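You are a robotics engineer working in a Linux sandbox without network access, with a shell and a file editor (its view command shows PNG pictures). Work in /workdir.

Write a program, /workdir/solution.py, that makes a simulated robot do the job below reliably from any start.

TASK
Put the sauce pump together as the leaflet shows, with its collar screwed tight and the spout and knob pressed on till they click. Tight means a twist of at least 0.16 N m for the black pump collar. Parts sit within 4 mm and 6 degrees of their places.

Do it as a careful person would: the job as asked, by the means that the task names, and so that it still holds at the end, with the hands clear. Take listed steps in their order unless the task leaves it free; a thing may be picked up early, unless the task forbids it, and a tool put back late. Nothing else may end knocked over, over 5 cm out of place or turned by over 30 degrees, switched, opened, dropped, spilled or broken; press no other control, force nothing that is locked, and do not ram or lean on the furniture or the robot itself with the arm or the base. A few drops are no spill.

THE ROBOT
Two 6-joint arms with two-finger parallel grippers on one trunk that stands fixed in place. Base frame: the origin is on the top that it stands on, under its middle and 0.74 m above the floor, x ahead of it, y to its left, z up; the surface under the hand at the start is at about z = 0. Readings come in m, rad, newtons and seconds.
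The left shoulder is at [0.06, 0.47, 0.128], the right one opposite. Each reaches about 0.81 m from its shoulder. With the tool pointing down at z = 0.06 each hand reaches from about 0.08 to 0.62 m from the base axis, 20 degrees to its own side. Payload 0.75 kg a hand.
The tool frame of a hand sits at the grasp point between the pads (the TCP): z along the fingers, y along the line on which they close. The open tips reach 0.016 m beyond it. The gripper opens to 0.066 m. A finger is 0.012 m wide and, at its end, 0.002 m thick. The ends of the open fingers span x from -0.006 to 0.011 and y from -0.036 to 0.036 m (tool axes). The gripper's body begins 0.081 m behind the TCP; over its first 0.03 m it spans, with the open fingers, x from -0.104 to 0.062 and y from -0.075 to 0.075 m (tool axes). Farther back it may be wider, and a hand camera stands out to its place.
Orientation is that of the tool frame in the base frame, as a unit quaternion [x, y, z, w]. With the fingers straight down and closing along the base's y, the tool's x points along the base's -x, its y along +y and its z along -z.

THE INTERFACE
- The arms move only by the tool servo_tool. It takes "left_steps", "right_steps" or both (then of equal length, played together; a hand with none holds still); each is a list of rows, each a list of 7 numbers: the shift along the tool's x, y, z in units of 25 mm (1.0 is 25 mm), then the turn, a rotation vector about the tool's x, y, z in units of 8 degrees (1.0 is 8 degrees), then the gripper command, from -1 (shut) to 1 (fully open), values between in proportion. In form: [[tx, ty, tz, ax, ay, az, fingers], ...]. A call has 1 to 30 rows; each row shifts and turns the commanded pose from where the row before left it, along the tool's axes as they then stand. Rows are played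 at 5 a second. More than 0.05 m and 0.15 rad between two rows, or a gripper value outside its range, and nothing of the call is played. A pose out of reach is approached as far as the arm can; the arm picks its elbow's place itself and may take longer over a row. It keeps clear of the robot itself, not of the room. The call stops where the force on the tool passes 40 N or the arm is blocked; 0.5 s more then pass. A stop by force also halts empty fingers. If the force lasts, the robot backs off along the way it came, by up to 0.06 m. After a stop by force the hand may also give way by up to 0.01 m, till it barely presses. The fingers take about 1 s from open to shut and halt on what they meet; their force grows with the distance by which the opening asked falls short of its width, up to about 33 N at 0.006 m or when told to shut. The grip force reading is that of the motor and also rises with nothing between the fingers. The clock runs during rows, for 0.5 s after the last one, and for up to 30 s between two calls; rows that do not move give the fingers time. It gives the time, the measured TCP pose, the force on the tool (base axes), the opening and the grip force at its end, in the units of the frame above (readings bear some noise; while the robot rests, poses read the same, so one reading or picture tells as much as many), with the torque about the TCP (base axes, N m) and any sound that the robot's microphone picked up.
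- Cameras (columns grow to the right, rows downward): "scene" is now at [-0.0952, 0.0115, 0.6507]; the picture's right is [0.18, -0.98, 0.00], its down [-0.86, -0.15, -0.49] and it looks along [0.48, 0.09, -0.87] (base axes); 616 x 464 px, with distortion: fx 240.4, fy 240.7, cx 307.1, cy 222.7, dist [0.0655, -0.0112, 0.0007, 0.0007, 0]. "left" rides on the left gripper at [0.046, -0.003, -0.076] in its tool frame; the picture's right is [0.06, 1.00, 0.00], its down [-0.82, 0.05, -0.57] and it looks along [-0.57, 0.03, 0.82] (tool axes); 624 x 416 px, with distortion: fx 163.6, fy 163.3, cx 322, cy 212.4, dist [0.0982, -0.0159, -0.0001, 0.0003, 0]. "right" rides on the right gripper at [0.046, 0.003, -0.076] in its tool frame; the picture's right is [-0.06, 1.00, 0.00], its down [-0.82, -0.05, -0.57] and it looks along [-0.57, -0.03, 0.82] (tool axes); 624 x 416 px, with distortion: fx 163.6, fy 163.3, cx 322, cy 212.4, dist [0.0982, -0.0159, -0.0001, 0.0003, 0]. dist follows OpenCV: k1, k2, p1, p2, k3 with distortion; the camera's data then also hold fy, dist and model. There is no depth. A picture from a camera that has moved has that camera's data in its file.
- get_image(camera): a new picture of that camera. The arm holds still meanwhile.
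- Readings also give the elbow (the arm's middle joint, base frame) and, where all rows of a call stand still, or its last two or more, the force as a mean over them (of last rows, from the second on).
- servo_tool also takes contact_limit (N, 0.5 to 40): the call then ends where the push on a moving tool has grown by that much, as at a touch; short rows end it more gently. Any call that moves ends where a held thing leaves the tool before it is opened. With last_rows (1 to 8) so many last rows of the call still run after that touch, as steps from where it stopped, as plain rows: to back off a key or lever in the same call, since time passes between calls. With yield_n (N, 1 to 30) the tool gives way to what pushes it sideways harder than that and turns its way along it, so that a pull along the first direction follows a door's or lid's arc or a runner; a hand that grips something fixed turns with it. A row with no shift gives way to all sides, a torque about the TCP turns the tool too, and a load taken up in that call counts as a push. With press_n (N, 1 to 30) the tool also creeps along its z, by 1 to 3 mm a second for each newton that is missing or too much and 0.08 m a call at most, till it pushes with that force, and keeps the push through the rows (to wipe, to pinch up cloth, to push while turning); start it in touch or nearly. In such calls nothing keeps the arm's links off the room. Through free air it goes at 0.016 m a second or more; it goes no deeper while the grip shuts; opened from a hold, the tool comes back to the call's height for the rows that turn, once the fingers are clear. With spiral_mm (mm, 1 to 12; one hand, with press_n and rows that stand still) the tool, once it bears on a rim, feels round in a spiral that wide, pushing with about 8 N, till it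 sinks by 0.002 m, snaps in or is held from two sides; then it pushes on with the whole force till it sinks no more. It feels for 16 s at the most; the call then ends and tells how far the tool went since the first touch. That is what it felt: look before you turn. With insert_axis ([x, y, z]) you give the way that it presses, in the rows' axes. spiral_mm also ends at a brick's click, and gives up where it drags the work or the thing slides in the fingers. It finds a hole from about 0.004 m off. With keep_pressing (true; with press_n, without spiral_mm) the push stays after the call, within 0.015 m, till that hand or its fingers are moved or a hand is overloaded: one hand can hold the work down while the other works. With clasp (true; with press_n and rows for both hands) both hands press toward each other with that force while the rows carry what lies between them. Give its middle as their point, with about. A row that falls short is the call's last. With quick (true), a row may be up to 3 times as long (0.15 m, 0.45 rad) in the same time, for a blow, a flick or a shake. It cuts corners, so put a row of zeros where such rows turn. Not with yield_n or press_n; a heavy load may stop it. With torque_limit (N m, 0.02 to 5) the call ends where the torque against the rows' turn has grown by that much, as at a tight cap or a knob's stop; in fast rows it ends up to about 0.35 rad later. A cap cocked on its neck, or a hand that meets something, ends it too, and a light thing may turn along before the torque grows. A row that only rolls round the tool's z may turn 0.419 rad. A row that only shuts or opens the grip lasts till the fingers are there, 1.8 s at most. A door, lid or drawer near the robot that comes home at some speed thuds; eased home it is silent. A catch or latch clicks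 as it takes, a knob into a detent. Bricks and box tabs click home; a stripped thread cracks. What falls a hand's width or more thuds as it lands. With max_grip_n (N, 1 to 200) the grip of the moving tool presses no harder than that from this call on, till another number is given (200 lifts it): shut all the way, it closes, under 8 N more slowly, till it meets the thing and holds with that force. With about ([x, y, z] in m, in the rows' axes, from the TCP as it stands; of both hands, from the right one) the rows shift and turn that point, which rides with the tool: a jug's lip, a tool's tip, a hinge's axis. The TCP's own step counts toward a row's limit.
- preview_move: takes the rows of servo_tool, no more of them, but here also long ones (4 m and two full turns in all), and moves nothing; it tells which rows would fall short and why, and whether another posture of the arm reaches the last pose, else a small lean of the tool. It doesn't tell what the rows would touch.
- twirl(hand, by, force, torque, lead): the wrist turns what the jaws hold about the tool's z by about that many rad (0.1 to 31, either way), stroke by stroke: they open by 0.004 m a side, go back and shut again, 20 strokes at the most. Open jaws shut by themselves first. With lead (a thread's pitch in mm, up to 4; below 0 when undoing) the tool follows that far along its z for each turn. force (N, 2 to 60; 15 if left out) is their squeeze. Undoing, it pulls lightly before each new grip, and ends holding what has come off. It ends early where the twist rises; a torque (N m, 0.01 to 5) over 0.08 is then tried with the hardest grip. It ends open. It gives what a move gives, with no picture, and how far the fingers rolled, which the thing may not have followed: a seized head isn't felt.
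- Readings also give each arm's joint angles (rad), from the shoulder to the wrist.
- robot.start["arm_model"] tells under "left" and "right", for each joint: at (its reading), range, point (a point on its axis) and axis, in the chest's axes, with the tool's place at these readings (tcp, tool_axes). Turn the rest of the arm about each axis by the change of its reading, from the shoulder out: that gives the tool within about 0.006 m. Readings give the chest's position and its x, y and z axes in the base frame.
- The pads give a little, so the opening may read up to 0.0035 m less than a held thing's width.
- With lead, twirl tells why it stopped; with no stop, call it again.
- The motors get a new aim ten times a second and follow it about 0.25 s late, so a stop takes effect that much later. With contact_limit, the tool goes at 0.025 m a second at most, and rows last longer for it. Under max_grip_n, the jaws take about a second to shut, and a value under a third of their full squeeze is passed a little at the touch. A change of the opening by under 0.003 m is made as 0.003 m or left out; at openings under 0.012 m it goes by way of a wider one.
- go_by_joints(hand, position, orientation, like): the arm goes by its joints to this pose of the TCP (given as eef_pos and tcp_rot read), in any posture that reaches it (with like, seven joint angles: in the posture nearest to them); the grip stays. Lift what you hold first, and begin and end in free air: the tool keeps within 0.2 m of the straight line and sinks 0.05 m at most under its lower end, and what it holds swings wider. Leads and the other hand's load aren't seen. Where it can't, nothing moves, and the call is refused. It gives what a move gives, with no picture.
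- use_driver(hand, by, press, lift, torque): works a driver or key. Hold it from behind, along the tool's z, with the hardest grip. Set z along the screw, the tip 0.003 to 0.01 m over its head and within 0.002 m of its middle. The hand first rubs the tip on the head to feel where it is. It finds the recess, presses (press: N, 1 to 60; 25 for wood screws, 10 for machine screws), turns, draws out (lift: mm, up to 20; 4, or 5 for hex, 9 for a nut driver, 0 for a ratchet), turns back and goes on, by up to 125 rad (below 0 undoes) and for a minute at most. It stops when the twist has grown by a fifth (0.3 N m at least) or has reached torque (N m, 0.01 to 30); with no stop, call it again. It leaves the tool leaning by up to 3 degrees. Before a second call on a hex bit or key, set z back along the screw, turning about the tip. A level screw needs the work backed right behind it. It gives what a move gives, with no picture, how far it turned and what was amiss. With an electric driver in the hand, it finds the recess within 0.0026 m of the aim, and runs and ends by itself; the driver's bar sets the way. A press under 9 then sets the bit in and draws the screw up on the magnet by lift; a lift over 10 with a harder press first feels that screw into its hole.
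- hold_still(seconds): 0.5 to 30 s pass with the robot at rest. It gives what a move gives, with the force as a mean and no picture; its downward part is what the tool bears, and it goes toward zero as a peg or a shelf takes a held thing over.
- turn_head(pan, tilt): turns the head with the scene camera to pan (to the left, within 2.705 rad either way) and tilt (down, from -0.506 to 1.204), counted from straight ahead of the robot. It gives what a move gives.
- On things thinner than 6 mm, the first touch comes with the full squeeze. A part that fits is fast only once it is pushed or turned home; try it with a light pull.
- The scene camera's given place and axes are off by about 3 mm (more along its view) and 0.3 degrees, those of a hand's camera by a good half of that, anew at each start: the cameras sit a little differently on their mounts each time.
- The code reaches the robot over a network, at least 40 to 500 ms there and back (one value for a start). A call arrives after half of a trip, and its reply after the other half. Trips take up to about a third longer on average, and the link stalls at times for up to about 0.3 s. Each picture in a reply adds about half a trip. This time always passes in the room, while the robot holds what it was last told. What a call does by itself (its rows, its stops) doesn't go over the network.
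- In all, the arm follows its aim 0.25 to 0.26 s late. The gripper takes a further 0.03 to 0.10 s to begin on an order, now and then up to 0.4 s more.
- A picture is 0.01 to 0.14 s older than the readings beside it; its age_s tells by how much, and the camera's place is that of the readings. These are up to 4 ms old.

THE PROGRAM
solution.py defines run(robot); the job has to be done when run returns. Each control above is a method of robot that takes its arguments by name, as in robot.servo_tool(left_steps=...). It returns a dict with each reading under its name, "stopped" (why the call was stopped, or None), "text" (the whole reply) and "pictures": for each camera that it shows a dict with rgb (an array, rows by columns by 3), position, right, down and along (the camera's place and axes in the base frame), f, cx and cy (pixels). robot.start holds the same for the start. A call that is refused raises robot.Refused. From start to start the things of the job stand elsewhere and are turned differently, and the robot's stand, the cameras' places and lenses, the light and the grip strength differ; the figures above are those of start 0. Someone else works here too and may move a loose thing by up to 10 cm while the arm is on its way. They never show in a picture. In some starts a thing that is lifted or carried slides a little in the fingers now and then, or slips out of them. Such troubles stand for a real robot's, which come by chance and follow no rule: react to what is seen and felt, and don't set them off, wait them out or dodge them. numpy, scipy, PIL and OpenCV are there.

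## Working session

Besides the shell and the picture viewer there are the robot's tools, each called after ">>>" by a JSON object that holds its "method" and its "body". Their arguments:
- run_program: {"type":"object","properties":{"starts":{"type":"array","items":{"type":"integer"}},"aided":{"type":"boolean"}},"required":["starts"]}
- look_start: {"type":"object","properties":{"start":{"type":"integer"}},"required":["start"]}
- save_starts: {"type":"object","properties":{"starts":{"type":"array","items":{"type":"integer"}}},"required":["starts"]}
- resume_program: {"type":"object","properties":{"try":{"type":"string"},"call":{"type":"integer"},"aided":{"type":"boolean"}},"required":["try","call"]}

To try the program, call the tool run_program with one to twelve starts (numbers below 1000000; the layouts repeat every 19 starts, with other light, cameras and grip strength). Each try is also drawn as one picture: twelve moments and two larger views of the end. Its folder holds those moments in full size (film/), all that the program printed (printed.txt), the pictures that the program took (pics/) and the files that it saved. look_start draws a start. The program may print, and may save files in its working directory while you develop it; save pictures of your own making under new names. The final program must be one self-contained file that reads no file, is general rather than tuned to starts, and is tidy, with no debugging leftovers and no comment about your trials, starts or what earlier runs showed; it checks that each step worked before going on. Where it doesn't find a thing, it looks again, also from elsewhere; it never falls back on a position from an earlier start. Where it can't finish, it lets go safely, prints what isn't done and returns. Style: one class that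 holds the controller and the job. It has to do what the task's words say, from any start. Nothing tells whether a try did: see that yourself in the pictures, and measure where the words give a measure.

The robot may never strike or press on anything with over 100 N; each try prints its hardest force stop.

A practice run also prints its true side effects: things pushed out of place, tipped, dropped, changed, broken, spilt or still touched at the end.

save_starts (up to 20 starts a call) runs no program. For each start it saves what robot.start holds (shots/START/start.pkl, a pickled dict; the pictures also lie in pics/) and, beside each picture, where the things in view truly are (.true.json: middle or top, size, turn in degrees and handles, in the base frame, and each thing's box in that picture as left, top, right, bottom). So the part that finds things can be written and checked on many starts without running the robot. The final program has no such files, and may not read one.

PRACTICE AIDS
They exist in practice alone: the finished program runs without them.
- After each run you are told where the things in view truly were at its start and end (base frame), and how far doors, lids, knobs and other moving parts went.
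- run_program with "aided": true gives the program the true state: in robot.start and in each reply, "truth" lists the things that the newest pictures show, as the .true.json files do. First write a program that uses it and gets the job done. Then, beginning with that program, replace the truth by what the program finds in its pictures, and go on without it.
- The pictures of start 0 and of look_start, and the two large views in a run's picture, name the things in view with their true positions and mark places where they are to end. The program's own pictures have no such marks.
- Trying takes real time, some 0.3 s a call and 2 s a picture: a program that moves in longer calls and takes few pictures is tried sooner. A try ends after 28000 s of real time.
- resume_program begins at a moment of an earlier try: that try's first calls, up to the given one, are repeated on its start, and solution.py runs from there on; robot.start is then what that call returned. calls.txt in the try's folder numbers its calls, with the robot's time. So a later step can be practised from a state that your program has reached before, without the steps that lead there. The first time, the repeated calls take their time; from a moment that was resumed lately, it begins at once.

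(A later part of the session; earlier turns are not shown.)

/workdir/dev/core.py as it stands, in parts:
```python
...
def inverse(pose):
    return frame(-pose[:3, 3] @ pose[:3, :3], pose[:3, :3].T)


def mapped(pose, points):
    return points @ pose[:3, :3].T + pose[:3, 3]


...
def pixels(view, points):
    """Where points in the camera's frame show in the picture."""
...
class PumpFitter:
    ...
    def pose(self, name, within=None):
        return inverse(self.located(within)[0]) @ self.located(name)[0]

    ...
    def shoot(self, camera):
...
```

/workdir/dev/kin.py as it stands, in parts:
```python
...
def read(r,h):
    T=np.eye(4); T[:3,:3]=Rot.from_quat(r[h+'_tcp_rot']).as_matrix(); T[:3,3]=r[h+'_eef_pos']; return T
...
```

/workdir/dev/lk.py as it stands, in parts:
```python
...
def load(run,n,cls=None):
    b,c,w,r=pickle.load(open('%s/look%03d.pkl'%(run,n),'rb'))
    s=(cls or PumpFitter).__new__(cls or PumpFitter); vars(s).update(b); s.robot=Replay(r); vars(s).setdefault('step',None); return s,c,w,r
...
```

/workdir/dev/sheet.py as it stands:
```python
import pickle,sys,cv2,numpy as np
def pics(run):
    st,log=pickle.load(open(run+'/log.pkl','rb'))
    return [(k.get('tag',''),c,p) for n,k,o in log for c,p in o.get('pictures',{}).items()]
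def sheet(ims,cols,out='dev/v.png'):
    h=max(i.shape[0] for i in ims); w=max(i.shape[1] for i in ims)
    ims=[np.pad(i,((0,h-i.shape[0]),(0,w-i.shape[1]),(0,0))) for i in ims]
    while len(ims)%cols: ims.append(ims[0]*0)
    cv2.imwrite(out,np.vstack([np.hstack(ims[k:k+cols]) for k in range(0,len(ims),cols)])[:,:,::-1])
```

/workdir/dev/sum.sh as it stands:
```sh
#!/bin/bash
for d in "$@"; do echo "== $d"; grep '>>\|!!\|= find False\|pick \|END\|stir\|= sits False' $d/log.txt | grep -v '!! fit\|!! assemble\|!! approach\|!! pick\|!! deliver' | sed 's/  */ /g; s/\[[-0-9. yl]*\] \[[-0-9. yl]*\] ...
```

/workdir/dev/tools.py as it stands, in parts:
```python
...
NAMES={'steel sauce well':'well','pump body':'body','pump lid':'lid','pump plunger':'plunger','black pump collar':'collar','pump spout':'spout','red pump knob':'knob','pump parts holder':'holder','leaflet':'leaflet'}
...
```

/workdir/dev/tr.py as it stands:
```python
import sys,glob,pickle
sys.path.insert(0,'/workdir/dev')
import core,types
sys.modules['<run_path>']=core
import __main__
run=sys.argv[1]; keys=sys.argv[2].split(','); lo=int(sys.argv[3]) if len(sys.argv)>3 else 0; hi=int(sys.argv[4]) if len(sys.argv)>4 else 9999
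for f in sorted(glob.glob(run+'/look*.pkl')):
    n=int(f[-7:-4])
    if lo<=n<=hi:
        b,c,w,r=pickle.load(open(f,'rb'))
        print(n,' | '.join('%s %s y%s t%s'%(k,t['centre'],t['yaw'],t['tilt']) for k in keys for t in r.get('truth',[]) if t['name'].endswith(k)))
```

>>> {"method": "run_program", "body": {"starts": [57,58,59,60,61,62,63,64,65,66,67,68], "aided": true}}

```text
start 57: the program ran to its end; ended at 893 s after 467 calls; force stops 0; side effects: none; picture: runs/022_start57/film.png
truly, at the start (base frame, m): steel sauce well middle [0.333, -0.055, 0.048], turned -63.0 degrees; pump body middle [0.161, -0.003, 0.057], turned -69.0 degrees; pump lid middle [0.41, 0.203, 0.012], turned -144.0 degrees; pump plunger middle [0.469, -0.223, 0.078], turned -85.0 degrees; black pump collar middle [0.475, 0.015, 0.01], turned 88.0 degrees; pump spout middle [0.476, -0.31, 0.05], turned -85.0 degrees; red pump knob middle [0.322, -0.214, 0.014], turned 143.0 degrees; end fork middle [0.23, -1.038, 0.016], turned -90.0 degrees; leaflet middle [0.638, -0.052, 0.133], turned -92.0 degrees
truly, at the end (base frame, m): steel sauce well middle [0.333, -0.055, 0.048], turned -63.0 degrees; pump body middle [0.333, -0.055, 0.069], turned -64.0 degrees; pump lid middle [0.332, -0.055, 0.1], turned -63.0 degrees; pump plunger middle [0.32, -0.027, 0.098], turned -60.0 degrees; black pump collar middle [0.32, -0.027, 0.122], turned 143.0 degrees; pump spout middle [0.364, -0.116, 0.128], turned -62.0 degrees; red pump knob middle [0.32, -0.027, 0.172], turned 121.0 degrees
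Setback: the fingers missed the collar
The pump is assembled.

start 58: the program ran to its end; ended at 872 s after 460 calls; force stops 0; side effects: none; picture: runs/022_start58/film.png
truly, at the start (base frame, m): steel sauce well middle [0.204, -0.043, 0.048], turned 78.0 degrees; pump body middle [0.44, 0.164, 0.057], turned 164.0 degrees; pump lid middle [0.176, 0.174, 0.012], turned 158.0 degrees; pump plunger middle [0.478, -0.255, 0.078], turned -111.0 degrees; black pump collar middle [0.226, -0.184, 0.01], turned -142.0 degrees; pump spout middle [0.447, -0.337, 0.05], turned -111.0 degrees; red pump knob middle [0.325, -0.012, 0.014], turned 33.0 degrees; pump parts holder middle [0.467, -0.283, 0.026], turned -111.0 degrees; leaflet middle [0.625, 0.028, 0.133], turned -90.0 degrees
truly, at the end (base frame, m): steel sauce well middle [0.205, -0.043, 0.048], turned 78.0 degrees; pump body middle [0.205, -0.042, 0.069], turned -103.0 degrees; pump lid middle [0.205, -0.043, 0.1], turned -102.0 degrees; pump plunger middle [0.212, -0.011, 0.098], turned -58.0 degrees; black pump collar middle [0.212, -0.012, 0.122], turned -178.0 degrees; pump spout middle [0.19, -0.109, 0.128], turned -102.0 degrees; red pump knob middle [0.212, -0.011, 0.172], turned -40.0 degrees; pump parts holder middle [0.468, -0.283, 0.026], turned -110.0 degrees
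The pump is assembled.

start 59: the program ran to its end; ended at 908 s after 479 calls; force stops 0; side effects: none; picture: runs/022_start59/film.png
truly, at the start (base frame, m): steel sauce well middle [0.362, 0.013, 0.048], turned -162.0 degrees; pump body middle [0.381, 0.271, 0.057], turned -13.0 degrees; pump lid middle [0.126, 0.048, 0.012], turned 92.0 degrees; pump plunger middle [0.379, -0.189, 0.078], turned -116.0 degrees; black pump collar middle [0.213, -0.196, 0.01], turned 39.0 degrees; pump spout middle [0.34, -0.268, 0.05], turned -116.0 degrees; red pump knob middle [0.127, -0.121, 0.014], turned 91.0 degrees; pump parts holder middle [0.365, -0.216, 0.026], turned -116.0 degrees; leaflet middle [0.588, -0.015, 0.133], turned -95.0 degrees
truly, at the end (base frame, m): steel sauce well middle [0.363, 0.013, 0.048], turned -162.0 degrees; pump body middle [0.364, 0.012, 0.069], turned 18.0 degrees; pump lid middle [0.364, 0.013, 0.1], turned 18.0 degrees; pump plunger middle [0.335, 0.003, 0.098], turned -97.0 degrees; black pump collar middle [0.335, 0.003, 0.122], turned 1.0 degrees; pump spout middle [0.429, 0.034, 0.128], turned 18.0 degrees; red pump knob middle [0.335, 0.003, 0.172], turned 128.0 degrees; pump parts holder middle [0.365, -0.217, 0.026], turned -116.0 degrees
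The pump is assembled.

start 60: the program ran to its end; ended at 943 s after 568 calls; force stops 0; side effects: none; picture: runs/022_start60/film.png
truly, at the start (base frame, m): steel sauce well middle [0.284, 0.057, 0.048], turned -83.0 degrees; pump body middle [0.404, 0.372, 0.057], turned -62.0 degrees; pump lid middle [0.208, 0.291, 0.012], turned -151.0 degrees; pump plunger middle [0.297, -0.089, 0.078], turned -106.0 degrees; black pump collar middle [0.175, 0.162, 0.01], turned -103.0 degrees; pump spout middle [0.274, -0.173, 0.05], turned -106.0 degrees; red pump knob middle [0.099, 0.052, 0.014], turned 150.0 degrees; pump parts holder middle [0.289, -0.118, 0.026], turned -106.0 degrees
truly, at the end (base frame, m): steel sauce well middle [0.284, 0.056, 0.048], turned -83.0 degrees; pump lid middle [0.284, 0.056, 0.1], turned -84.0 degrees; pump plunger middle [0.282, 0.086, 0.098], turned -103.0 degrees; black pump collar middle [0.282, 0.086, 0.122], turned -80.0 degrees; pump spout middle [0.291, -0.013, 0.128], turned -85.0 degrees; red pump knob middle [0.282, 0.086, 0.172], turned 179.0 degrees
Setback: the plunger does not go into its place
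The pump is assembled.

start 61: the program ran to its end; ended at 771 s after 456 calls; force stops 0; side effects: none; picture: runs/022_start61/film.png
truly, at the start (base frame, m): steel sauce well middle [0.158, -0.041, 0.048], turned 77.0 degrees; pump body middle [0.293, 0.139, 0.057], turned 66.0 degrees; pump lid middle [0.142, 0.186, 0.012], turned 110.0 degrees; pump plunger middle [0.361, -0.214, 0.078], turned -106.0 degrees; black pump collar middle [0.139, -0.315, 0.01], turned -157.0 degrees; pump spout middle [0.338, -0.298, 0.05], turned -106.0 degrees; red pump knob middle [0.292, -0.114, 0.014], turned -113.0 degrees; leaflet middle [0.534, 0.006, 0.133], turned -89.0 degrees; pump parts holder middle [0.353, -0.243, 0.026], turned -106.0 degrees
truly, at the end (base frame, m): steel sauce well middle [0.158, -0.04, 0.048], turned 77.0 degrees; pump body middle [0.158, -0.039, 0.069], turned -102.0 degrees; pump lid middle [0.159, -0.039, 0.1], turned -103.0 degrees; pump plunger middle [0.165, -0.009, 0.098], turned -76.0 degrees; black pump collar middle [0.165, -0.009, 0.122], turned -18.0 degrees; pump spout middle [0.143, -0.105, 0.128], turned -105.0 degrees; red pump knob middle [0.165, -0.009, 0.172], turned -141.0 degrees; pump parts holder middle [0.354, -0.242, 0.026], turned -106.0 degrees
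The pump is assembled.

start 62: the program ran to its end; ended at 838 s after 454 calls; force stops 0; side effects: none; picture: runs/022_start62/film.png
truly, at the start (base frame, m): steel sauce well middle [0.171, 0.046, 0.048], turned 171.0 degrees; pump body middle [0.317, 0.197, 0.057], turned -95.0 degrees; pump lid middle [0.052, 0.288, 0.012], turned -21.0 degrees; pump plunger middle [0.292, -0.205, 0.078], turned -66.0 degrees; black pump collar middle [0.084, -0.199, 0.01], turned 17.0 degrees; pump spout middle [0.327, -0.285, 0.05], turned -66.0 degrees; red pump knob middle [0.167, -0.326, 0.014], turned 2.0 degrees; leaflet middle [0.481, 0.003, 0.133], turned -88.0 degrees; pump parts holder middle [0.304, -0.232, 0.026], turned -66.0 degrees
truly, at the end (base frame, m): steel sauce well middle [0.171, 0.045, 0.048], turned 171.0 degrees; pump body middle [0.172, 0.045, 0.069], turned -10.0 degrees; pump lid middle [0.172, 0.044, 0.1], turned -10.0 degrees; pump plunger middle [0.142, 0.05, 0.098], turned -34.0 degrees; black pump collar middle [0.142, 0.05, 0.122], turned 38.0 degrees; pump spout middle [0.24, 0.033, 0.128], turned -10.0 degrees; red pump knob middle [0.142, 0.05, 0.172], turned 158.0 degrees; pump parts holder middle [0.303, -0.233, 0.026], turned -67.0 degrees
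The pump is assembled.

start 63: the program ran to its end; ended at 825 s after 462 calls; force stops 0; side effects: none; picture: runs/022_start63/film.png
truly, at the start (base frame, m): steel sauce well middle [0.338, 0.099, 0.048], turned 171.0 degrees; pump body middle [0.147, 0.246, 0.057], turned -114.0 degrees; pump lid middle [0.175, -0.125, 0.012], turned -102.0 degrees; pump plunger middle [0.388, -0.046, 0.078], turned -85.0 degrees; black pump collar middle [0.334, -0.218, 0.01], turned -145.0 degrees; pump spout middle [0.395, -0.133, 0.05], turned -85.0 degrees; red pump knob middle [0.297, -0.022, 0.014], turned 169.0 degrees; pump parts holder middle [0.39, -0.076, 0.026], turned -85.0 degrees; leaflet middle [0.584, -0.01, 0.133], turned -80.0 degrees
truly, at the end (base frame, m): steel sauce well middle [0.339, 0.099, 0.048], turned 171.0 degrees; pump body middle [0.34, 0.099, 0.069], turned -11.0 degrees; pump lid middle [0.338, 0.099, 0.1], turned -10.0 degrees; pump plunger middle [0.309, 0.104, 0.098], turned -89.0 degrees; black pump collar middle [0.309, 0.104, 0.122], turned 139.0 degrees; pump spout middle [0.407, 0.086, 0.128], turned -11.0 degrees; red pump knob middle [0.309, 0.104, 0.172], turned 88.0 degrees
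Setback: the lid has slid in the fingers
Setback: the collar is not where it was expected
Setback: the collar has slid in the fingers
The pump is assembled.

start 64: the program ran to its end; ended at 914 s after 401 calls; force stops 0; side effects: none; picture: runs/022_start64/film.png
truly, at the start (base frame, m): steel sauce well middle [0.385, -0.052, 0.048], turned -90.0 degrees; pump body middle [0.372, 0.228, 0.057], turned 61.0 degrees; pump lid middle [0.199, 0.21, 0.012], turned 129.0 degrees; pump plunger middle [0.424, -0.227, 0.078], turned -68.0 degrees; black pump collar middle [0.208, -0.185, 0.01], turned 14.0 degrees; pump spout middle [0.456, -0.308, 0.05], turned -68.0 degrees; red pump knob middle [0.249, -0.103, 0.014], turned -169.0 degrees; pump parts holder middle [0.435, -0.255, 0.026], turned -68.0 degrees; leaflet middle [0.605, 0.025, 0.133], turned -90.0 degrees
truly, at the end (base frame, m): steel sauce well middle [0.385, -0.052, 0.048], turned -90.0 degrees; pump body middle [0.385, -0.051, 0.069], turned -92.0 degrees; pump lid middle [0.384, -0.051, 0.1], turned -91.0 degrees; pump plunger middle [0.386, -0.02, 0.098], turned -49.0 degrees; black pump collar middle [0.386, -0.02, 0.122], turned 13.0 degrees; pump spout middle [0.484, -0.181, 0.013], turned -32.0 degrees; red pump knob middle [0.249, -0.103, 0.014], turned -169.0 degrees; pump parts holder middle [0.434, -0.255, 0.026], turned -69.0 degrees
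Setback: the plunger has slipped out of the fingers
Setback: the spout has slipped out of the fingers
Setback: neither hand can take the spout to its place
Setback: neither hand can take the spout to its place
Setback: neither hand can take the spout to its place
Setback: neither hand can take the spout to its place
Setback: neither hand can take the spout to its place
Setback: neither hand can take the spout to its place
Not done: spout, knob

start 65: the program ran to its end; ended at 457 s after 244 calls; force stops 0; side effects: none; picture: runs/022_start65/film.png
truly, at the start (base frame, m): steel sauce well middle [0.214, -0.018, 0.048], turned 41.0 degrees; pump body middle [0.413, 0.071, 0.057], turned -82.0 degrees; pump lid middle [0.176, 0.15, 0.012], turned -6.0 degrees; pump plunger middle [0.426, -0.099, 0.078], turned -107.0 degrees; black pump collar middle [0.405, -0.364, 0.01], turned 154.0 degrees; pump spout middle [0.4, -0.182, 0.05], turned -107.0 degrees; red pump knob middle [0.15, -0.249, 0.014], turned -78.0 degrees; pump parts holder middle [0.417, -0.127, 0.026], turned -107.0 degrees; leaflet middle [0.603, -0.061, 0.133], turned -86.0 degrees
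truly, at the end (base frame, m): steel sauce well middle [0.214, -0.018, 0.048], turned 41.0 degrees; pump body middle [0.214, -0.02, 0.069], turned 41.0 degrees; pump lid middle [0.214, -0.018, 0.1], turned 41.0 degrees; pump plunger middle [0.452, -0.038, 0.03], turned 100.0 degrees; black pump collar middle [0.405, -0.364, 0.01], turned 154.0 degrees; pump spout middle [0.4, -0.182, 0.05], turned -107.0 degrees; red pump knob middle [0.15, -0.249, 0.014], turned -78.0 degrees
Setback: the plunger has slipped out of the fingers
Setback: the plunger has slipped out of the fingers
Setback: the fingers missed the plunger
Setback: the fingers missed the plunger
Setback: the fingers missed the plunger
Setback: the fingers missed the plunger
Setback: the fingers missed the plunger
Not done: plunger, collar, tightening, spout, knob

start 66: the program ran to its end; ended at 1034 s after 488 calls; force stops 0; side effects: none; picture: runs/022_start66/film.png
truly, at the start (base frame, m): steel sauce well middle [0.069, -0.277, 0.048], turned -1.0 degrees; pump body middle [-0.05, -0.223, 0.057], turned -98.0 degrees; pump lid middle [0.323, -0.109, 0.012], turned 78.0 degrees; pump plunger middle [0.127, 0.171, 0.078], turned 72.0 degrees; black pump collar middle [0.026, 0.162, 0.01], turned -154.0 degrees; pump spout middle [0.155, 0.254, 0.05], turned 72.0 degrees; red pump knob middle [0.207, -0.025, 0.014], turned 32.0 degrees
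truly, at the end (base frame, m): steel sauce well middle [0.069, -0.277, 0.048], turned -2.0 degrees; pump body middle [0.069, -0.278, 0.069], turned 179.0 degrees; pump lid middle [0.068, -0.278, 0.1], turned 178.0 degrees; pump plunger middle [0.099, -0.278, 0.098], turned 71.0 degrees; black pump collar middle [0.1, -0.279, 0.122], turned 135.0 degrees; pump spout middle [0.0, -0.276, 0.128], turned 178.0 degrees; red pump knob middle [0.099, -0.278, 0.172], turned 31.0 degrees
The pump is assembled.

start 67: the program ran to its end; ended at 1118 s after 496 calls; force stops 0; side effects: none; picture: runs/022_start67/film.png
truly, at the start (base frame, m): steel sauce well middle [0.434, 0.018, 0.048], turned -151.0 degrees; pump body middle [0.25, 0.077, 0.057], turned 55.0 degrees; pump lid middle [0.404, 0.236, 0.012], turned -14.0 degrees; pump plunger middle [0.436, -0.138, 0.078], turned -69.0 degrees; black pump collar middle [0.297, -0.022, 0.01], turned -122.0 degrees; pump spout middle [0.468, -0.219, 0.05], turned -69.0 degrees; red pump knob middle [0.414, -0.32, 0.014], turned 160.0 degrees; pump parts holder middle [0.447, -0.166, 0.026], turned -69.0 degrees; leaflet middle [0.647, 0.057, 0.133], turned -88.0 degrees
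truly, at the end (base frame, m): steel sauce well middle [0.434, 0.018, 0.048], turned -151.0 degrees; pump body middle [0.435, 0.019, 0.069], turned 28.0 degrees; pump lid middle [0.435, 0.019, 0.1], turned 28.0 degrees; pump plunger middle [0.408, 0.004, 0.098], turned -65.0 degrees; black pump collar middle [0.408, 0.004, 0.122], turned -125.0 degrees; pump spout middle [0.495, 0.051, 0.128], turned 28.0 degrees; red pump knob middle [0.408, 0.004, 0.172], turned -179.0 degrees
Setback: the body has slipped out of the fingers
The pump is assembled.

start 68: the program ran to its end; ended at 834 s after 464 calls; force stops 0; side effects: none; picture: runs/022_start68/film.png
truly, at the start (base frame, m): steel sauce well middle [0.389, 0.021, 0.048], turned -30.0 degrees; pump body middle [0.463, 0.316, 0.057], turned 174.0 degrees; pump lid middle [0.244, 0.268, 0.012], turned -41.0 degrees; pump plunger middle [0.36, -0.169, 0.078], turned -96.0 degrees; black pump collar middle [0.431, 0.232, 0.01], turned 140.0 degrees; pump spout middle [0.351, -0.255, 0.05], turned -96.0 degrees; red pump knob middle [0.241, -0.116, 0.014], turned -59.0 degrees; pump parts holder middle [0.357, -0.198, 0.026], turned -96.0 degrees; leaflet middle [0.65, 0.064, 0.133], turned -93.0 degrees
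truly, at the end (base frame, m): steel sauce well middle [0.389, 0.02, 0.048], turned -30.0 degrees; pump body middle [0.39, 0.02, 0.069], turned -32.0 degrees; pump lid middle [0.39, 0.02, 0.1], turned -31.0 degrees; pump plunger middle [0.364, 0.036, 0.098], turned -77.0 degrees; black pump collar middle [0.364, 0.036, 0.122], turned 70.0 degrees; pump spout middle [0.449, -0.015, 0.128], turned -30.0 degrees; red pump knob middle [0.364, 0.036, 0.172], turned -34.0 degrees; pump parts holder middle [0.356, -0.2, 0.026], turned -97.0 degrees
The pump is assembled.
```

```bash
cd /workdir && W=170 dev/sum.sh runs/022_start{57,60,63,64,65,67} | grep -v "END\|sits False"
```

```text
== runs/022_start57
 22 76 pick body {cost=0.06025 hand=right tilt=15 heading=90}
 75 163 pick lid {cost=0.4416 hand=left tilt=15 heading=60}
 88 196 = find False 0.8s
115 233 stir left  0.0034 0.02618
126 255 pick plunger {cost=0.006456 hand=right tilt=22.5 heading=120}
182 348 pick collar {cost=0.03534 hand=left tilt=22.5 heading=285}
204 390 pick collar {cost=0.0769 hand=left tilt=15 heading=255}
368 711 pick spout {cost=0.1042 hand=right tilt=15 heading=165}
391 749 stir right  0.0034 0.02618
415 797 >> heard: snap
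420 804 pick knob {cost=0.08001 hand=right tilt=22.5 heading=105}
462 879 >> heard: snap
== runs/022_start60
 22 57 pick body {cost=0.09304 hand=left tilt=15 heading=90}
 79 142 pick lid {cost=0.08858 hand=left tilt=15 heading=90}
124 210 pick plunger {cost=0.02684 hand=left tilt=30 heading=30}
171 284 stir left  0.0034 0
193 317 stir left  0.0042 0
214 348 stir left  0.005 0
233 377 !! lower Trouble('the plunger does not go into its place')
266 424 stir left  0.0034 0
285 449 stir left  0.0042 0
308 483 pick collar {cost=0.2379 hand=left tilt=22.5 heading=225}
477 781 pick spout {cost=0.02603 hand=right tilt=22.5 heading=165}
519 854 >> heard: snap
524 861 pick knob {cost=0.02273 hand=left tilt=22.5 heading=255}
563 931 >> heard: snap
== runs/022_start63
 24 68 pick body {cost=0.1765 hand=left tilt=15 heading=270}
 81 160 pick lid {cost=0.1654 hand=left tilt=15 heading=90}
 93 189 !! lower Trouble('the lid has slid in the fingers')
131 236 pick plunger {cost=0.02291 hand=left tilt=30 heading=30}
186 324 pick collar {cost=0.3181 hand=right tilt=30 heading=30}
193 339 = find False 0.4s
194 339 pick collar {cost=0.2858 hand=right tilt=30 heading=150}
210 374 !! lower Trouble('the collar has slid in the fingers')
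369 664 pick spout {cost=0.4134 hand=left tilt=22.5 heading=15}
410 733 >> heard: snap
415 740 pick knob {cost=0.17 hand=left tilt=30 heading=30}
457 812 >> heard: snap
== runs/022_start64
 22 70 pick body {cost=0.9823 hand=left tilt=22.5 heading=45}
 74 170 pick lid {cost=0.311 hand=left tilt=22.5 heading=75}
115 250 stir left  0.0034 0.02618
129 297 pick plunger {cost=0.01759 hand=right tilt=22.5 heading=105}
139 326 >> servo_tool stopped in row 8 (right hand): the held thing left the tool; the commanded pose is now the measured one stopped in row 8 (right hand): the held thin
139 326 !! raise_hand Trouble('the plunger has slipped out of the fingers')
144 334 = find False 0.0s
145 334 pick plunger {cost=0.02677 hand=right tilt=30 heading=105}
201 433 pick collar {cost=0.0298 hand=right tilt=15 heading=90}
378 812 pick spout {cost=0.1085 hand=right tilt=15 heading=165}
389 838 >> servo_tool stopped in row 9 (right hand): the held thing left the tool; the commanded pose is now the measured one stopped in row 9 (right hand): the held thin
389 838 !! travel Trouble('the spout has slipped out of the fingers')
389 838 !! lower Trouble('the spout has slipped out of the fingers')
== runs/022_start65
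 22 64 pick body {cost=0.1742 hand=left tilt=7.5 heading=270}
 81 163 pick lid {cost=0.03188 hand=left tilt=15 heading=270}
128 237 pick plunger {cost=0.006494 hand=right tilt=22.5 heading=150}
138 264 >> servo_tool stopped in row 7 (right hand): the held thing left the tool; the commanded pose is now the measured one stopped in row 7 (right hand): the held thin
138 264 !! raise_hand Trouble('the plunger has slipped out of the fingers')
143 271 pick plunger {cost=0.007335 hand=right tilt=22.5 heading=150}
155 292 >> servo_tool stopped in row 7 (right hand): the held thing left the tool; the commanded pose is now the measured one stopped in row 7 (right hand): the held thin
155 292 !! travel Trouble('the plunger has slipped out of the fingers')
155 292 !! lower Trouble('the plunger has slipped out of the fingers')
160 300 = find False 0.3s
161 300 pick plunger {cost=0.02424 hand=left tilt=30 heading=270}
179 340 pick plunger {cost=0.02387 hand=left tilt=30 heading=270}
195 367 pick plunger {cost=0.02403 hand=left tilt=30 heading=270}
211 396 pick plunger {cost=0.01027 hand=left tilt=22.5 heading=270}
225 421 pick plunger {cost=0.006104 hand=left tilt=22.5 heading=270}
== runs/022_start67
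 24 76 pick body {cost=0.08795 hand=left tilt=22.5 heading=270}
 35 106 >> servo_tool stopped in row 6 (left hand): the held thing left the tool; the commanded pose is now the measured one stopped in row 6 (left hand): the held thing 
 35 106 !! travel Trouble('the body has slipped out of the fingers')
 35 106 !! lower Trouble('the body has slipped out of the fingers')
 40 113 pick body {cost=0.09205 hand=left tilt=22.5 heading=270}
 91 210 pick lid {cost=0.08022 hand=left tilt=15 heading=270}
130 289 stir left  0.0034 0.02618
156 360 pick plunger {cost=0.1209 hand=right tilt=30 heading=120}
212 472 pick collar {cost=0.05183 hand=right tilt=22.5 heading=60}
399 894 pick spout {cost=0.6267 hand=right tilt=30 heading=15}
445 1005 >> heard: snap
450 1013 pick knob {cost=0.1176 hand=right tilt=22.5 heading=75}
491 1101 >> heard: snap
```

View /workdir/runs/022_start65/film.png

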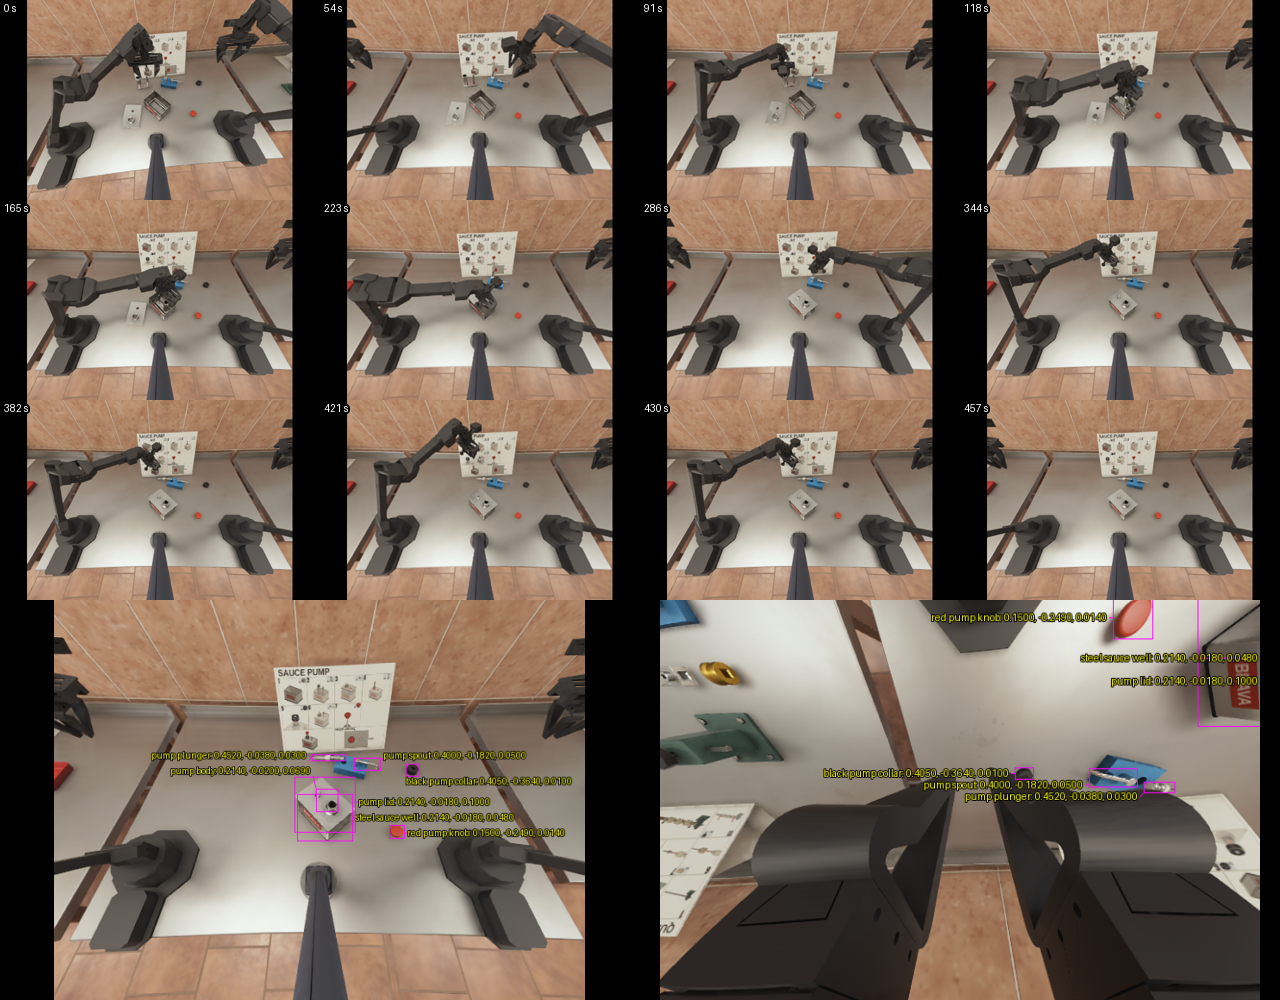

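```bash
cd /workdir && python3 dev/tr.py runs/022_start64 spout 378 402; sed -n '/^389.*>>/,/^39[5-9]/p' runs/022_start64/log.txt | sed 's/  */ /g' | cut -c1-260 | head -40; python3 dev/tr.py runs/022_start65 plunger 135 182;  sed -n '/^155.*>>/,/^17[5-9]/p' runs/022_start65/log.txt | sed 's/  */ /g' | cut -c1-200 | head -50
```

```text
378 spout [0.456, -0.308, 0.05] y-68.0 t1
380 spout [0.456, -0.308, 0.05] y-68.0 t1
382 spout [0.456, -0.308, 0.05] y-68.0 t1
385 spout [0.456, -0.308, 0.05] y-68.0 t1
388 spout [0.455, -0.309, 0.08] y-68.0 t1
393 spout [0.484, -0.181, 0.013] y-32.0 t177
394 spout [0.484, -0.181, 0.013] y-32.0 t177
395 spout [0.484, -0.181, 0.013] y-32.0 t177
396 spout [0.484, -0.181, 0.013] y-32.0 t177
397 spout [0.484, -0.181, 0.013] y-32.0 t177
398 spout [0.484, -0.181, 0.013] y-32.0 t177
399 spout [0.484, -0.181, 0.013] y-32.0 t177
389 838 >> servo_tool stopped in row 9 (right hand): the held thing left the tool; the commanded pose is now the measured one stopped in row 9 (right hand): the held thing left the tool; the commanded pose is now the measured one
389 838 lose spout
389 838 doubt spout
389 838 !! travel Trouble('the spout has slipped out of the fingers')
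389 838 !! lower Trouble('the spout has slipped out of the fingers')
389 838 !! deliver Trouble('the spout has slipped out of the fingers')
389 838 !! fit Trouble('the spout has slipped out of the fingers')
389 838 back_off
389 838 let_go right
390 840 bear 0 [416.0 -139.0 170.9 y86 l167.8] F [2.1 3.3 2.2] T [-0.18 0.06 0. ] w 0.0 [('plunger', [0.386, -0.02, 0.098], 0), ('spout', [0.484, -0.181, 0.013], 177)]
391 843 squeeze right 0.021 -> 21.1 0.1
392 845 push right z 221.7 err [-0.3 0.7 -2.8] 0.6 F [ 1.6 1.1 -3.8] w 21.1 T 0.00
392 845 fit spout
393 845 look scene well:0.91 holder:0.89 leaflet:0.90 body:0.88 lid:0.86 plunger:0.85 collar:0.89 knob:0.90 | err 
394 845 look left well:0.86 lid:0.81 collar:0.82 | err 
394 845 find {} spout .
394 845 = find True 0.5s
394 845 goals spout
394 845 plan spout .
394 845 = plan {cost=inf} 0.6s
394 845 stopovers spout
394 845 = stopovers . 0.3s
394 845 plan spout . [280.0 -180.0 0.0 y0 l0.0]
394 845 = plan {cost=0.6294 hand=right tilt=0 heading=195} 0.6s
394 845 plan spout . [200.0 0.0 0.0 y0 l0.0]
394 845 = plan {cost=0.1304 hand=right tilt=15 heading=165} 0.2s
394 845 plan spout . [240.0 -40.0 0.0 y45 l0.0]
394 845 = plan {cost=0.8328 hand=right tilt=7.5 heading=165} 0.5s
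394 845 plan spout . [200.0 0.0 0.0 y45 l0.0]
394 845 = plan {cost=0.177 hand=right tilt=15 heading=165} 0.2s
394 845 plan spout . [280.0 -40.0 0.0 y90 l0.0]
394 845 = plan {cost=1.737 hand=right tilt=22.5 heading=210} 0.5s
394 845 plan spout . [200.0 0.0 0.0 y90 l0.0]
394 845 = plan {cost=0.2187 hand=right tilt=15 heading=195} 0.2s
394 845 plan spout . [280.0 -40.0 0.0 y135 l0.0]
394 845 = plan {cost=0.5114 hand=right tilt=22.5 heading=195} 0.6s
394 845 plan spout . [200.0 0.0 0.0 y135 l0.0]
394 845 = plan {cost=0.1509 hand=right tilt=15 heading=180} 0.2s
394 845 plan spout . [280.0 -40.0 0.0 y180 l0.0]
394 845 = plan {cost=0.5798 hand=right tilt=15 heading=165} 0.6s
136 plunger [0.426, -0.099, 0.078] y-107.0 t0
142 plunger [0.425, -0.099, 0.078] y-104.0 t0
143 plunger [0.425, -0.099, 0.078] y-104.0 t0
146 plunger [0.425, -0.099, 0.078] y-104.0 t0
148 plunger [0.425, -0.099, 0.078] y-104.0 t0
151 plunger [0.425, -0.099, 0.078] y-104.0 t0
154 plunger [0.424, -0.1, 0.124] y-104.0 t1
159 plunger [0.452, -0.038, 0.03] y100.0 t111
160 plunger [0.452, -0.038, 0.03] y100.0 t111
161 plunger [0.452, -0.038, 0.03] y100.0 t111
165 plunger [0.452, -0.038, 0.03] y100.0 t111
166 plunger [0.452, -0.038, 0.03] y100.0 t111
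168 plunger [0.452, -0.038, 0.03] y100.0 t111
169 plunger [0.452, -0.038, 0.03] y100.0 t111
172 plunger [0.452, -0.038, 0.03] y100.0 t111
173 plunger [0.452, -0.038, 0.03] y100.0 t111
179 plunger [0.452, -0.038, 0.03] y100.0 t111
181 plunger [0.452, -0.038, 0.03] y100.0 t111
182 plunger [0.452, -0.038, 0.03] y100.0 t111
155 292 >> servo_tool stopped in row 7 (right hand): the held thing left the tool; the commanded pose is now the measured one stopped in row 7 (right hand): the held thing left the tool; the commanded
155 292 lose plunger
155 292 doubt plunger
155 292 !! travel Trouble('the plunger has slipped out of the fingers')
155 292 !! lower Trouble('the plunger has slipped out of the fingers')
155 292 !! deliver Trouble('the plunger has slipped out of the fingers')
155 292 !! fit Trouble('the plunger has slipped out of the fingers')
155 292 back_off
155 292 let_go right
156 294 bear 0 [384.1 -80.7 243.6 y48 l157.0] F [3.6 2.6 3. ] T [-0.1 0.17 -0.07] w 0.0 [('plunger', [0.452, -0.038, 0.03], 111)]
157 298 squeeze right 0.021 -> 20.9 0.0
158 300 push right z 290.9 err [ 0.4 -0.2 -3.3] 0.4 F [ 0.5 -0.2 -5. ] w 20.9 T 0.02
158 300 fit plunger
159 300 look scene well:0.92 holder:0.89 leaflet:0.91 body:0.88 lid:0.87 collar:0.90 spout:0.88 knob:0.90 | err 
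160 300 look left well:0.84 holder:0.81 lid:0.89 spout:0.81 | err 
160 300 find {} plunger .
160 300 = find False 0.3s
161 300 look right well:0.85 holder:0.88 leaflet:0.88 body:0.65 lid:0.84 spout:0.80 | err 
161 300 find {} plunger .
161 300 = find True 0.5s
161 300 goals plunger
161 300 plan plunger .
161 300 = plan {cost=0.02424 hand=left tilt=30 heading=270} 0.1s
161 300 = goals . 0.1s
161 300 plan plunger .
161 300 = plan {cost=0.02424 hand=left tilt=30 heading=270} 0.1s
161 300 pick plunger {cost=0.02424 hand=left tilt=30 heading=270}
161 300 approach left plunger [0.0 3.3 131.7 y-90 l150.0]
161 300 park right
161 300 travel right [260.0 -500.0 330.0 y0 l180.0]
161 300 regain_aim right
163 308 glide right z 330.5 err [0.1 1.7 0.4] 0.3 F [ 5.2 -0.9 3.9] w 20.9 T 0.06
163 308 travel left [447.7 20.1 179.3 y-45 l150.0]
164 314 glide left z 181.4 err [0.7 0.5 2.2] 0.1 F [-7.9 8.5 -3.1] w 32.5 T 0.01
165 314 look left holder:0.86 leaflet:0.74 plunger:0.39 collar:0.89 spout:0.77 | err plunger(18.5 36.9 42.0 0.0 -111.0)
166 314 look scene well:0.92 holder:0.88 leaflet:0.90 body:0.88 lid:0.87 plunger:0.80 collar:0.90 spout:0.87 knob:0.90 | err plunger(21.7 54.1 42.0 0.0 -111.0)
167 319 glide left z 155.8 err [-1.3 -1.7 -0.2] 0.2 F [ 1. -1.3 4. ] w 32.5 T 0.01
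168 319 look left holder:0.86 leaflet:0.74 plunger:0.41 collar:0.88 spout:0.79 | err plunger(21.7 54.2 42.0 0.0 -111.0)
169 319 look scene well:0.92 holder:0.88 leaflet:0.90 body:0.88 lid:0.88 plunger:0.84 collar:0.90 spout:0.88 knob:0.90 | err plunger(24.4 51.3 42.0 0.0 -111.0)
170 323 glide left z 136.3 err [-0. -0.1 -0.6] 0.3 F [-9.1 8.5 -2.7] w 32.5 T 0.02
171 325 glide left z 131.8 err [1. 0.4 0.2] 0.3 F [-8.2 8.7 -1.4] w 32.5 T 0.06
172 325 look left holder:0.85 leaflet:0.82 plunger:0.31 collar:0.89 spout:0.78 | err plunger(24.3 51.3 42.0 0.0 -111.0)
173 325 look scene well:0.92 holder:0.88 leaflet:0.90 body:0.88 lid:0.89 plunger:0.83 collar:0.90 spout:0.87 knob:0.90 | err plunger(24.4 51.3 42.0 0.0 -111.0)
174 330 squeeze left 0 -> 0.0 22.9
174 330 !! pick Trouble('the fingers missed the plunger')
174 330 !! fit Trouble('the fingers missed the plunger')
174 330 back_off
174 330 let_go left
175 332 bear 0 [475.7 16.1 131.8 y-44 l149.9] F [-8.6 8.8 -2.3] T [-0.03 -0.06 -0.01] w 0.0 [('plunger', [0.452, -0.038, 0.03], 111)]
```

```bash
cd /workdir && cat dev/lk.py dev/ol.py; ls runs/022_start64/pics | tail -12; ls runs/022_start65/pics | sed -n 48,66p
```

```text
import sys,glob,pickle,importlib
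sys.path.insert(0,'/workdir/dev')
exec(open('/workdir/dev/core.py').read()); exec(open('/workdir/dev/tools.py').read())
from sheet import sheet as tile
class Replay:
    def __init__(s,r): s.r=r
    def get_image(s,camera): return s.r
def load(run,n,cls=None):
    b,c,w,r=pickle.load(open('%s/look%03d.pkl'%(run,n),'rb'))
    s=(cls or PumpFitter).__new__(cls or PumpFitter); vars(s).update(b); s.robot=Replay(r); vars(s).setdefault('step',None); return s,c,w,r
def looks(run): return sorted(int(f.split('look')[-1][:-4]) for f in glob.glob(run+'/look*.pkl'))
def crop(s,v,name,k=5,size=500,marks=True):
    P=mapped(inverse(s.pose(v.eye))@s.pose(name),SHAPES[name].skin); u=pixels(v,P); c=(u.min(0)+u.max(0))/2; k=min(k*2,size*0.85/max(np.ptp(u,axis=0)))
    M=np.array([[k,0,size/2-k*c[0]],[0,k,size/2-k*c[1]]]); im=cv2.warpAffine(v.rgb.astype(np.uint8),M,(size,size),flags=cv2.INTER_CUBIC)
    if marks:
        m=s.marks(v,[name],s.state)
        if len(m.points):
            for p in s.projected(v,m,s.state).places: cv2.circle(im,tuple(int(a) for a in np.round((M@[*p,1])*8)),10,(0,255,0),-1,cv2.LINE_AA,3)
    return im
import sys,cv2,numpy as np
sys.path.insert(0,'/workdir/dev')
from sheet import sheet as tile
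run=sys.argv[1]; ims=[]
for n in sys.argv[2:]:
    im=cv2.imread('%s/o%03d.jpg'%(run,int(n)))[:,:,::-1].copy(); im=im[40:680,224:1024].copy() if im.shape[0]==832 else cv2.resize(im,(800,640)); cv2.putText(im,n,(10,30),0,1,(255,255,0),2); ims.append(im)
tile(ims,2,'/workdir/dev/v.png')
437_left.json
437_left.png
438_scene.json
438_scene.png
439_scene.json
439_scene.png
440_scene.json
440_scene.png
441_scene.json
441_scene.png
442_scene.json
442_scene.png
099_scene.png
101_left.json
101_left.png
103_left.json
103_left.png
107_left.json
107_left.png
110_left.json
110_left.png
113_left.json
113_left.png
114_scene.json
114_scene.png
118_left.json
118_left.png
125_left.json
125_left.png
135_left.json
135_left.png
```

```bash
cd /workdir && python3 - <<'E'
import sys; sys.path.insert(0,'dev')
exec(open('dev/lk.py').read())
ims=[]
def at(run,n,name,k=3,half=70):
    s,c,w,r=load(run,n); v=s.shoot(c); t=[t for t in r['truth'] if NAMES.get(t['name'])==name][0]
    u=pixels(v,mapped(inverse(s.pose(v.eye)),np.array(t['centre'])))
    k=250/half; M=np.array([[k,0,250-k*u[0]],[0,k,250-k*u[1]]]); print(t)
    return cv2.warpAffine(v.rgb.astype(np.uint8),M,(500,500),flags=cv2.INTER_CUBIC)
ims=[at('runs/022_start64',393,'spout',half=40),at('runs/022_start64',394,'spout',half=40),at('runs/022_start65',159,'plunger',half=45),at('runs/022_start65',160,'plunger',half=40),at('runs/022_start65',161,'plunger',half=50),at('runs/022_start65',172,'plunger',half=90)]
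tile(ims,3,'dev/v.png')
E
```

```text
{'name': 'pump spout', 'centre': [0.484, -0.181, 0.013], 'size': [0.094, 0.019, 0.03], 'yaw': -32.0, 'tilt': 177, 'foot_top_z': [-0.004, 0.031]}
{'name': 'pump spout', 'centre': [0.484, -0.181, 0.013], 'size': [0.094, 0.019, 0.03], 'yaw': -32.0, 'tilt': 177, 'foot_top_z': [-0.004, 0.031]}
{'name': 'pump plunger', 'centre': [0.452, -0.038, 0.03], 'size': [0.022, 0.022, 0.144], 'yaw': 100.0, 'tilt': 111, 'foot_top_z': [-0.009, 0.069]}
{'name': 'pump plunger', 'centre': [0.452, -0.038, 0.03], 'size': [0.022, 0.022, 0.144], 'yaw': 100.0, 'tilt': 111, 'foot_top_z': [-0.009, 0.069]}
{'name': 'pump plunger', 'centre': [0.452, -0.038, 0.03], 'size': [0.022, 0.022, 0.144], 'yaw': 100.0, 'tilt': 111, 'foot_top_z': [-0.009, 0.069]}
{'name': 'pump plunger', 'centre': [0.452, -0.038, 0.03], 'size': [0.022, 0.022, 0.144], 'yaw': 100.0, 'tilt': 111, 'foot_top_z': [-0.009, 0.069]}
```

View /workdir/dev/v.png

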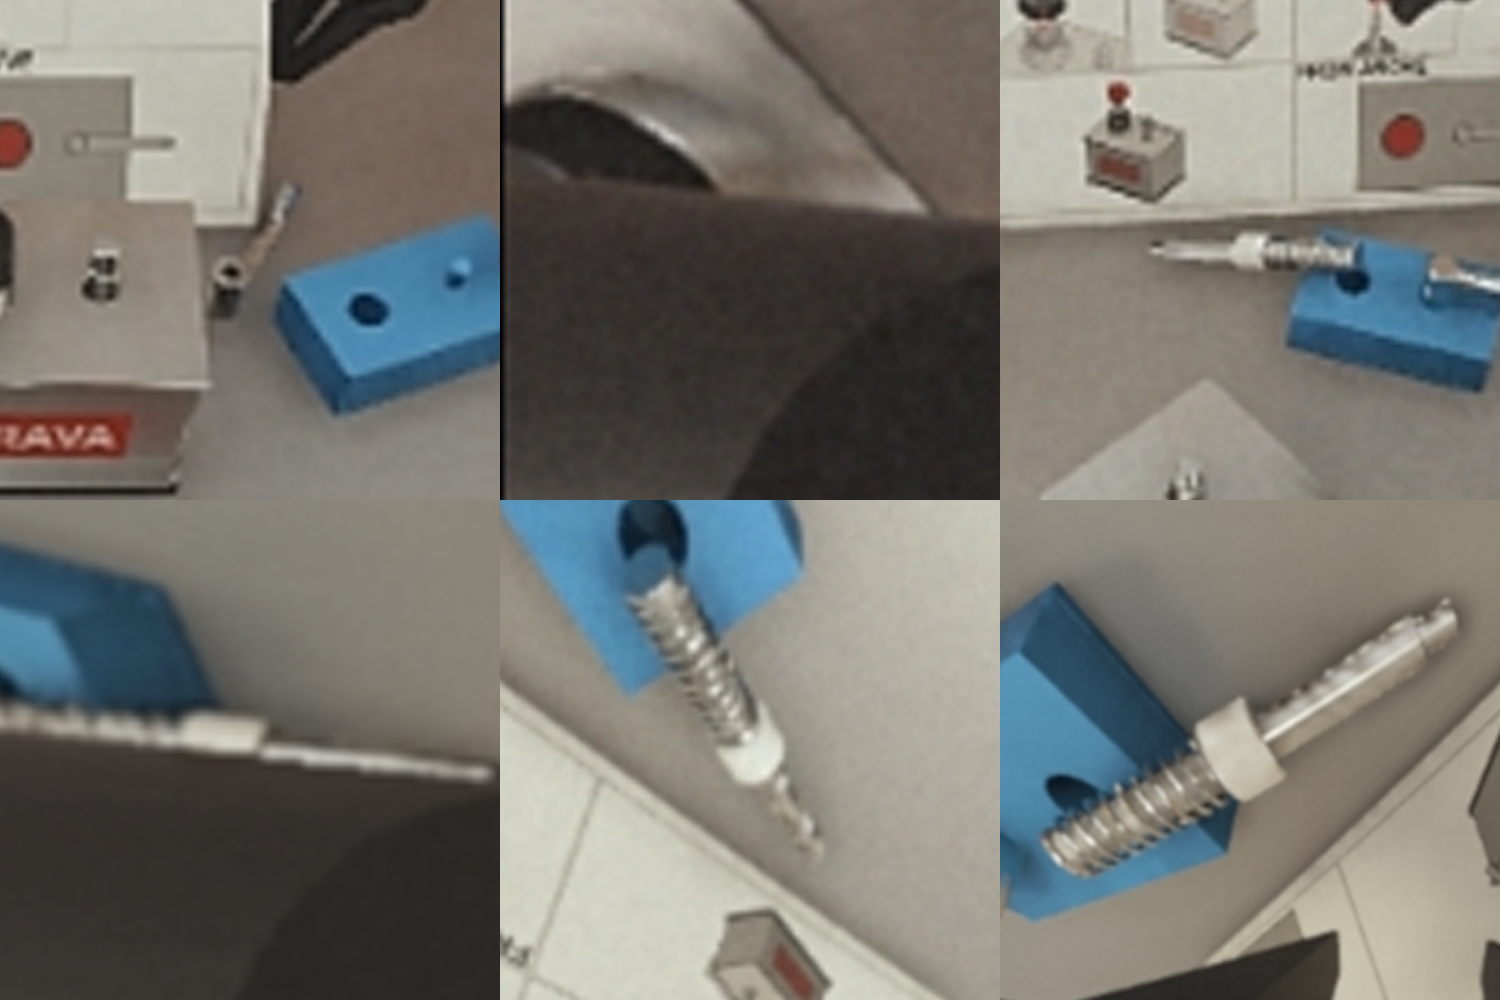

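```bash
cd /workdir && sed -n '/^182.*pick collar/,/^20[5-9]/p' runs/022_start57/log.txt | grep -v "plan\|park\|goals" | sed 's/  */ /g' | cut -c1-180 | head -40; python3 dev/tr.py runs/022_start57 collar 180 208
```

```text
182 348 pick collar {cost=0.03534 hand=left tilt=22.5 heading=285}
182 348 approach left collar [-0.5 1.9 22.0 y-75 l157.5]
182 348 travel right [260.0 -500.0 330.0 y0 l180.0]
183 356 glide right z 331.8 err [0.9 2.8 1.9] 0.2 F [5.2 0.4 4.3] w 31.8 T -0.02
183 356 travel left [469.9 38.2 72.8 y-74 l157.5]
184 362 glide left z 72.2 err [ 5. 3.8 -0.6] 0.3 F [-8.3 6.6 0.7] w 61.4 T -0.04
185 362 look left well:0.83 holder:0.88 leaflet:0.86 collar:0.89 spout:0.85 | err collar(0.6 -1.3 0.0 0.0 0.0)
186 364 glide left z 48.3 err [ 0.3 -0.8 0.4] 0.1 F [-8.8 7.4 1.1] w 61.4 T -0.07
187 364 look left well:0.88 holder:0.88 leaflet:0.87 collar:-0.23 spout:0.84 | err collar(40.7 -46.3 0.0 0.0 0.0)
188 364 look scene well:0.90 holder:0.89 leaflet:0.90 body:0.87 lid:0.87 plunger:0.87 collar:0.82 spout:0.88 knob:0.89 | err collar(54.2 -34.8 0.0 0.0 0.0)
189 368 glide left z 27.1 err [-2.3 -1.9 -0.5] 0.2 F [-9.3 8.2 1.1] w 61.4 T 0.00
190 370 glide left z 22.0 err [ 1. -0.8 -0. ] 0.7 F [ 3.2 -2.8 2.1] w 61.4 T -0.04
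191 370 look left holder:0.87 leaflet:0.85 collar:-0.14 spout:0.87 | err collar(54.2 -34.8 0.0 0.0 0.0)
192 370 look scene well:0.90 holder:0.89 leaflet:0.90 body:0.88 lid:0.87 plunger:0.85 collar:0.87 spout:0.87 knob:0.89 | err collar(53.4 -34.2 0.0 0.0 0.0)
193 373 glide left z 21.2 err [-1.8 3.3 -0.8] 0.6 F [11.5 -9.6 -1.8] w 61.4 T 0.01
194 373 look left holder:0.89 leaflet:0.89 collar:-0.20 spout:0.86 | err collar(53.5 -34.2 0.0 0.0 0.0)
195 373 look scene well:0.90 holder:0.89 leaflet:0.90 body:0.87 lid:0.88 plunger:0.86 collar:0.75 spout:0.87 knob:0.89 | err collar(53.4 -33.8 0.0 0.0 0.0)
196 376 glide left z 23.8 err [ 2.1 -1.5 1.8] 0.5 F [-5.3 4.1 1.1] w 61.4 T -0.02
197 376 look left holder:0.85 leaflet:0.89 collar:-0.16 spout:0.88 | err collar(53.4 -33.8 0.0 0.0 0.0)
198 376 look scene well:0.90 holder:0.89 leaflet:0.90 body:0.87 lid:0.88 plunger:0.85 collar:0.88 spout:0.87 knob:0.90 | err collar(53.3 -33.7 0.0 0.0 0.0)
199 380 squeeze left 0 -> 0.0 25.8
199 380 !! pick Trouble('the fingers missed the collar')
199 380 !! fit Trouble('the fingers missed the collar')
199 380 back_off
199 380 let_go left
200 382 bear 0 [490.5 28.8 23.5 y-74 l157.1] F [-5.8 5.7 0.4] T [-0.02 0. -0.01] w 0.0 [('plunger', [0.317, -0.027, 0.098], 0), ('collar', [0.435, 0.06, 0.01], 0)]
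201 385 squeeze left 0.021 -> 21.0 0.0
202 387 push left z 73.3 err [-2.1 0.6 -0.8] 0.4 F [10.6 -9.4 -2. ] w 21.0 T -0.01
202 387 raise_hand left 0.06
203 390 push left z 132.8 err [-0.2 1.5 -0.5] 0.3 F [ 1.7 -0.9 -2.9] w 21.0 T -0.00
203 390 fit collar
204 390 look scene well:0.90 holder:0.90 leaflet:0.90 body:0.87 lid:0.85 plunger:0.86 collar:-0.15 spout:0.87 knob:0.90 | err 
204 390 doubt collar
204 390 find {} collar .
204 390 = find True 0.4s
204 390 pick collar {cost=0.0769 hand=left tilt=15 heading=255}
204 390 approach left collar [0.2 0.6 22.2 y-105 l165.0]
204 390 travel left [438.5 77.3 75.3 y-100 l165.0]
205 394 glide left z 75.5 err [-0.7 2.7 0.2] 0.5 F [ 7.1 -6.5 -2. ] w 61.0 T 0.01
181 collar [0.475, 0.015, 0.01] y88.0 t0
182 collar [0.475, 0.015, 0.01] y88.0 t0
185 collar [0.475, 0.015, 0.01] y88.0 t0
187 collar [0.435, 0.06, 0.01] y88.0 t0
188 collar [0.435, 0.06, 0.01] y88.0 t0
191 collar [0.435, 0.06, 0.01] y88.0 t0
192 collar [0.435, 0.06, 0.01] y88.0 t0
194 collar [0.435, 0.06, 0.01] y88.0 t0
195 collar [0.435, 0.06, 0.01] y88.0 t0
197 collar [0.435, 0.06, 0.01] y88.0 t0
198 collar [0.435, 0.06, 0.01] y88.0 t0
204 collar [0.435, 0.06, 0.01] y88.0 t0
206 collar [0.435, 0.06, 0.01] y88.0 t0
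208 collar [0.435, 0.06, 0.01] y88.0 t0
```

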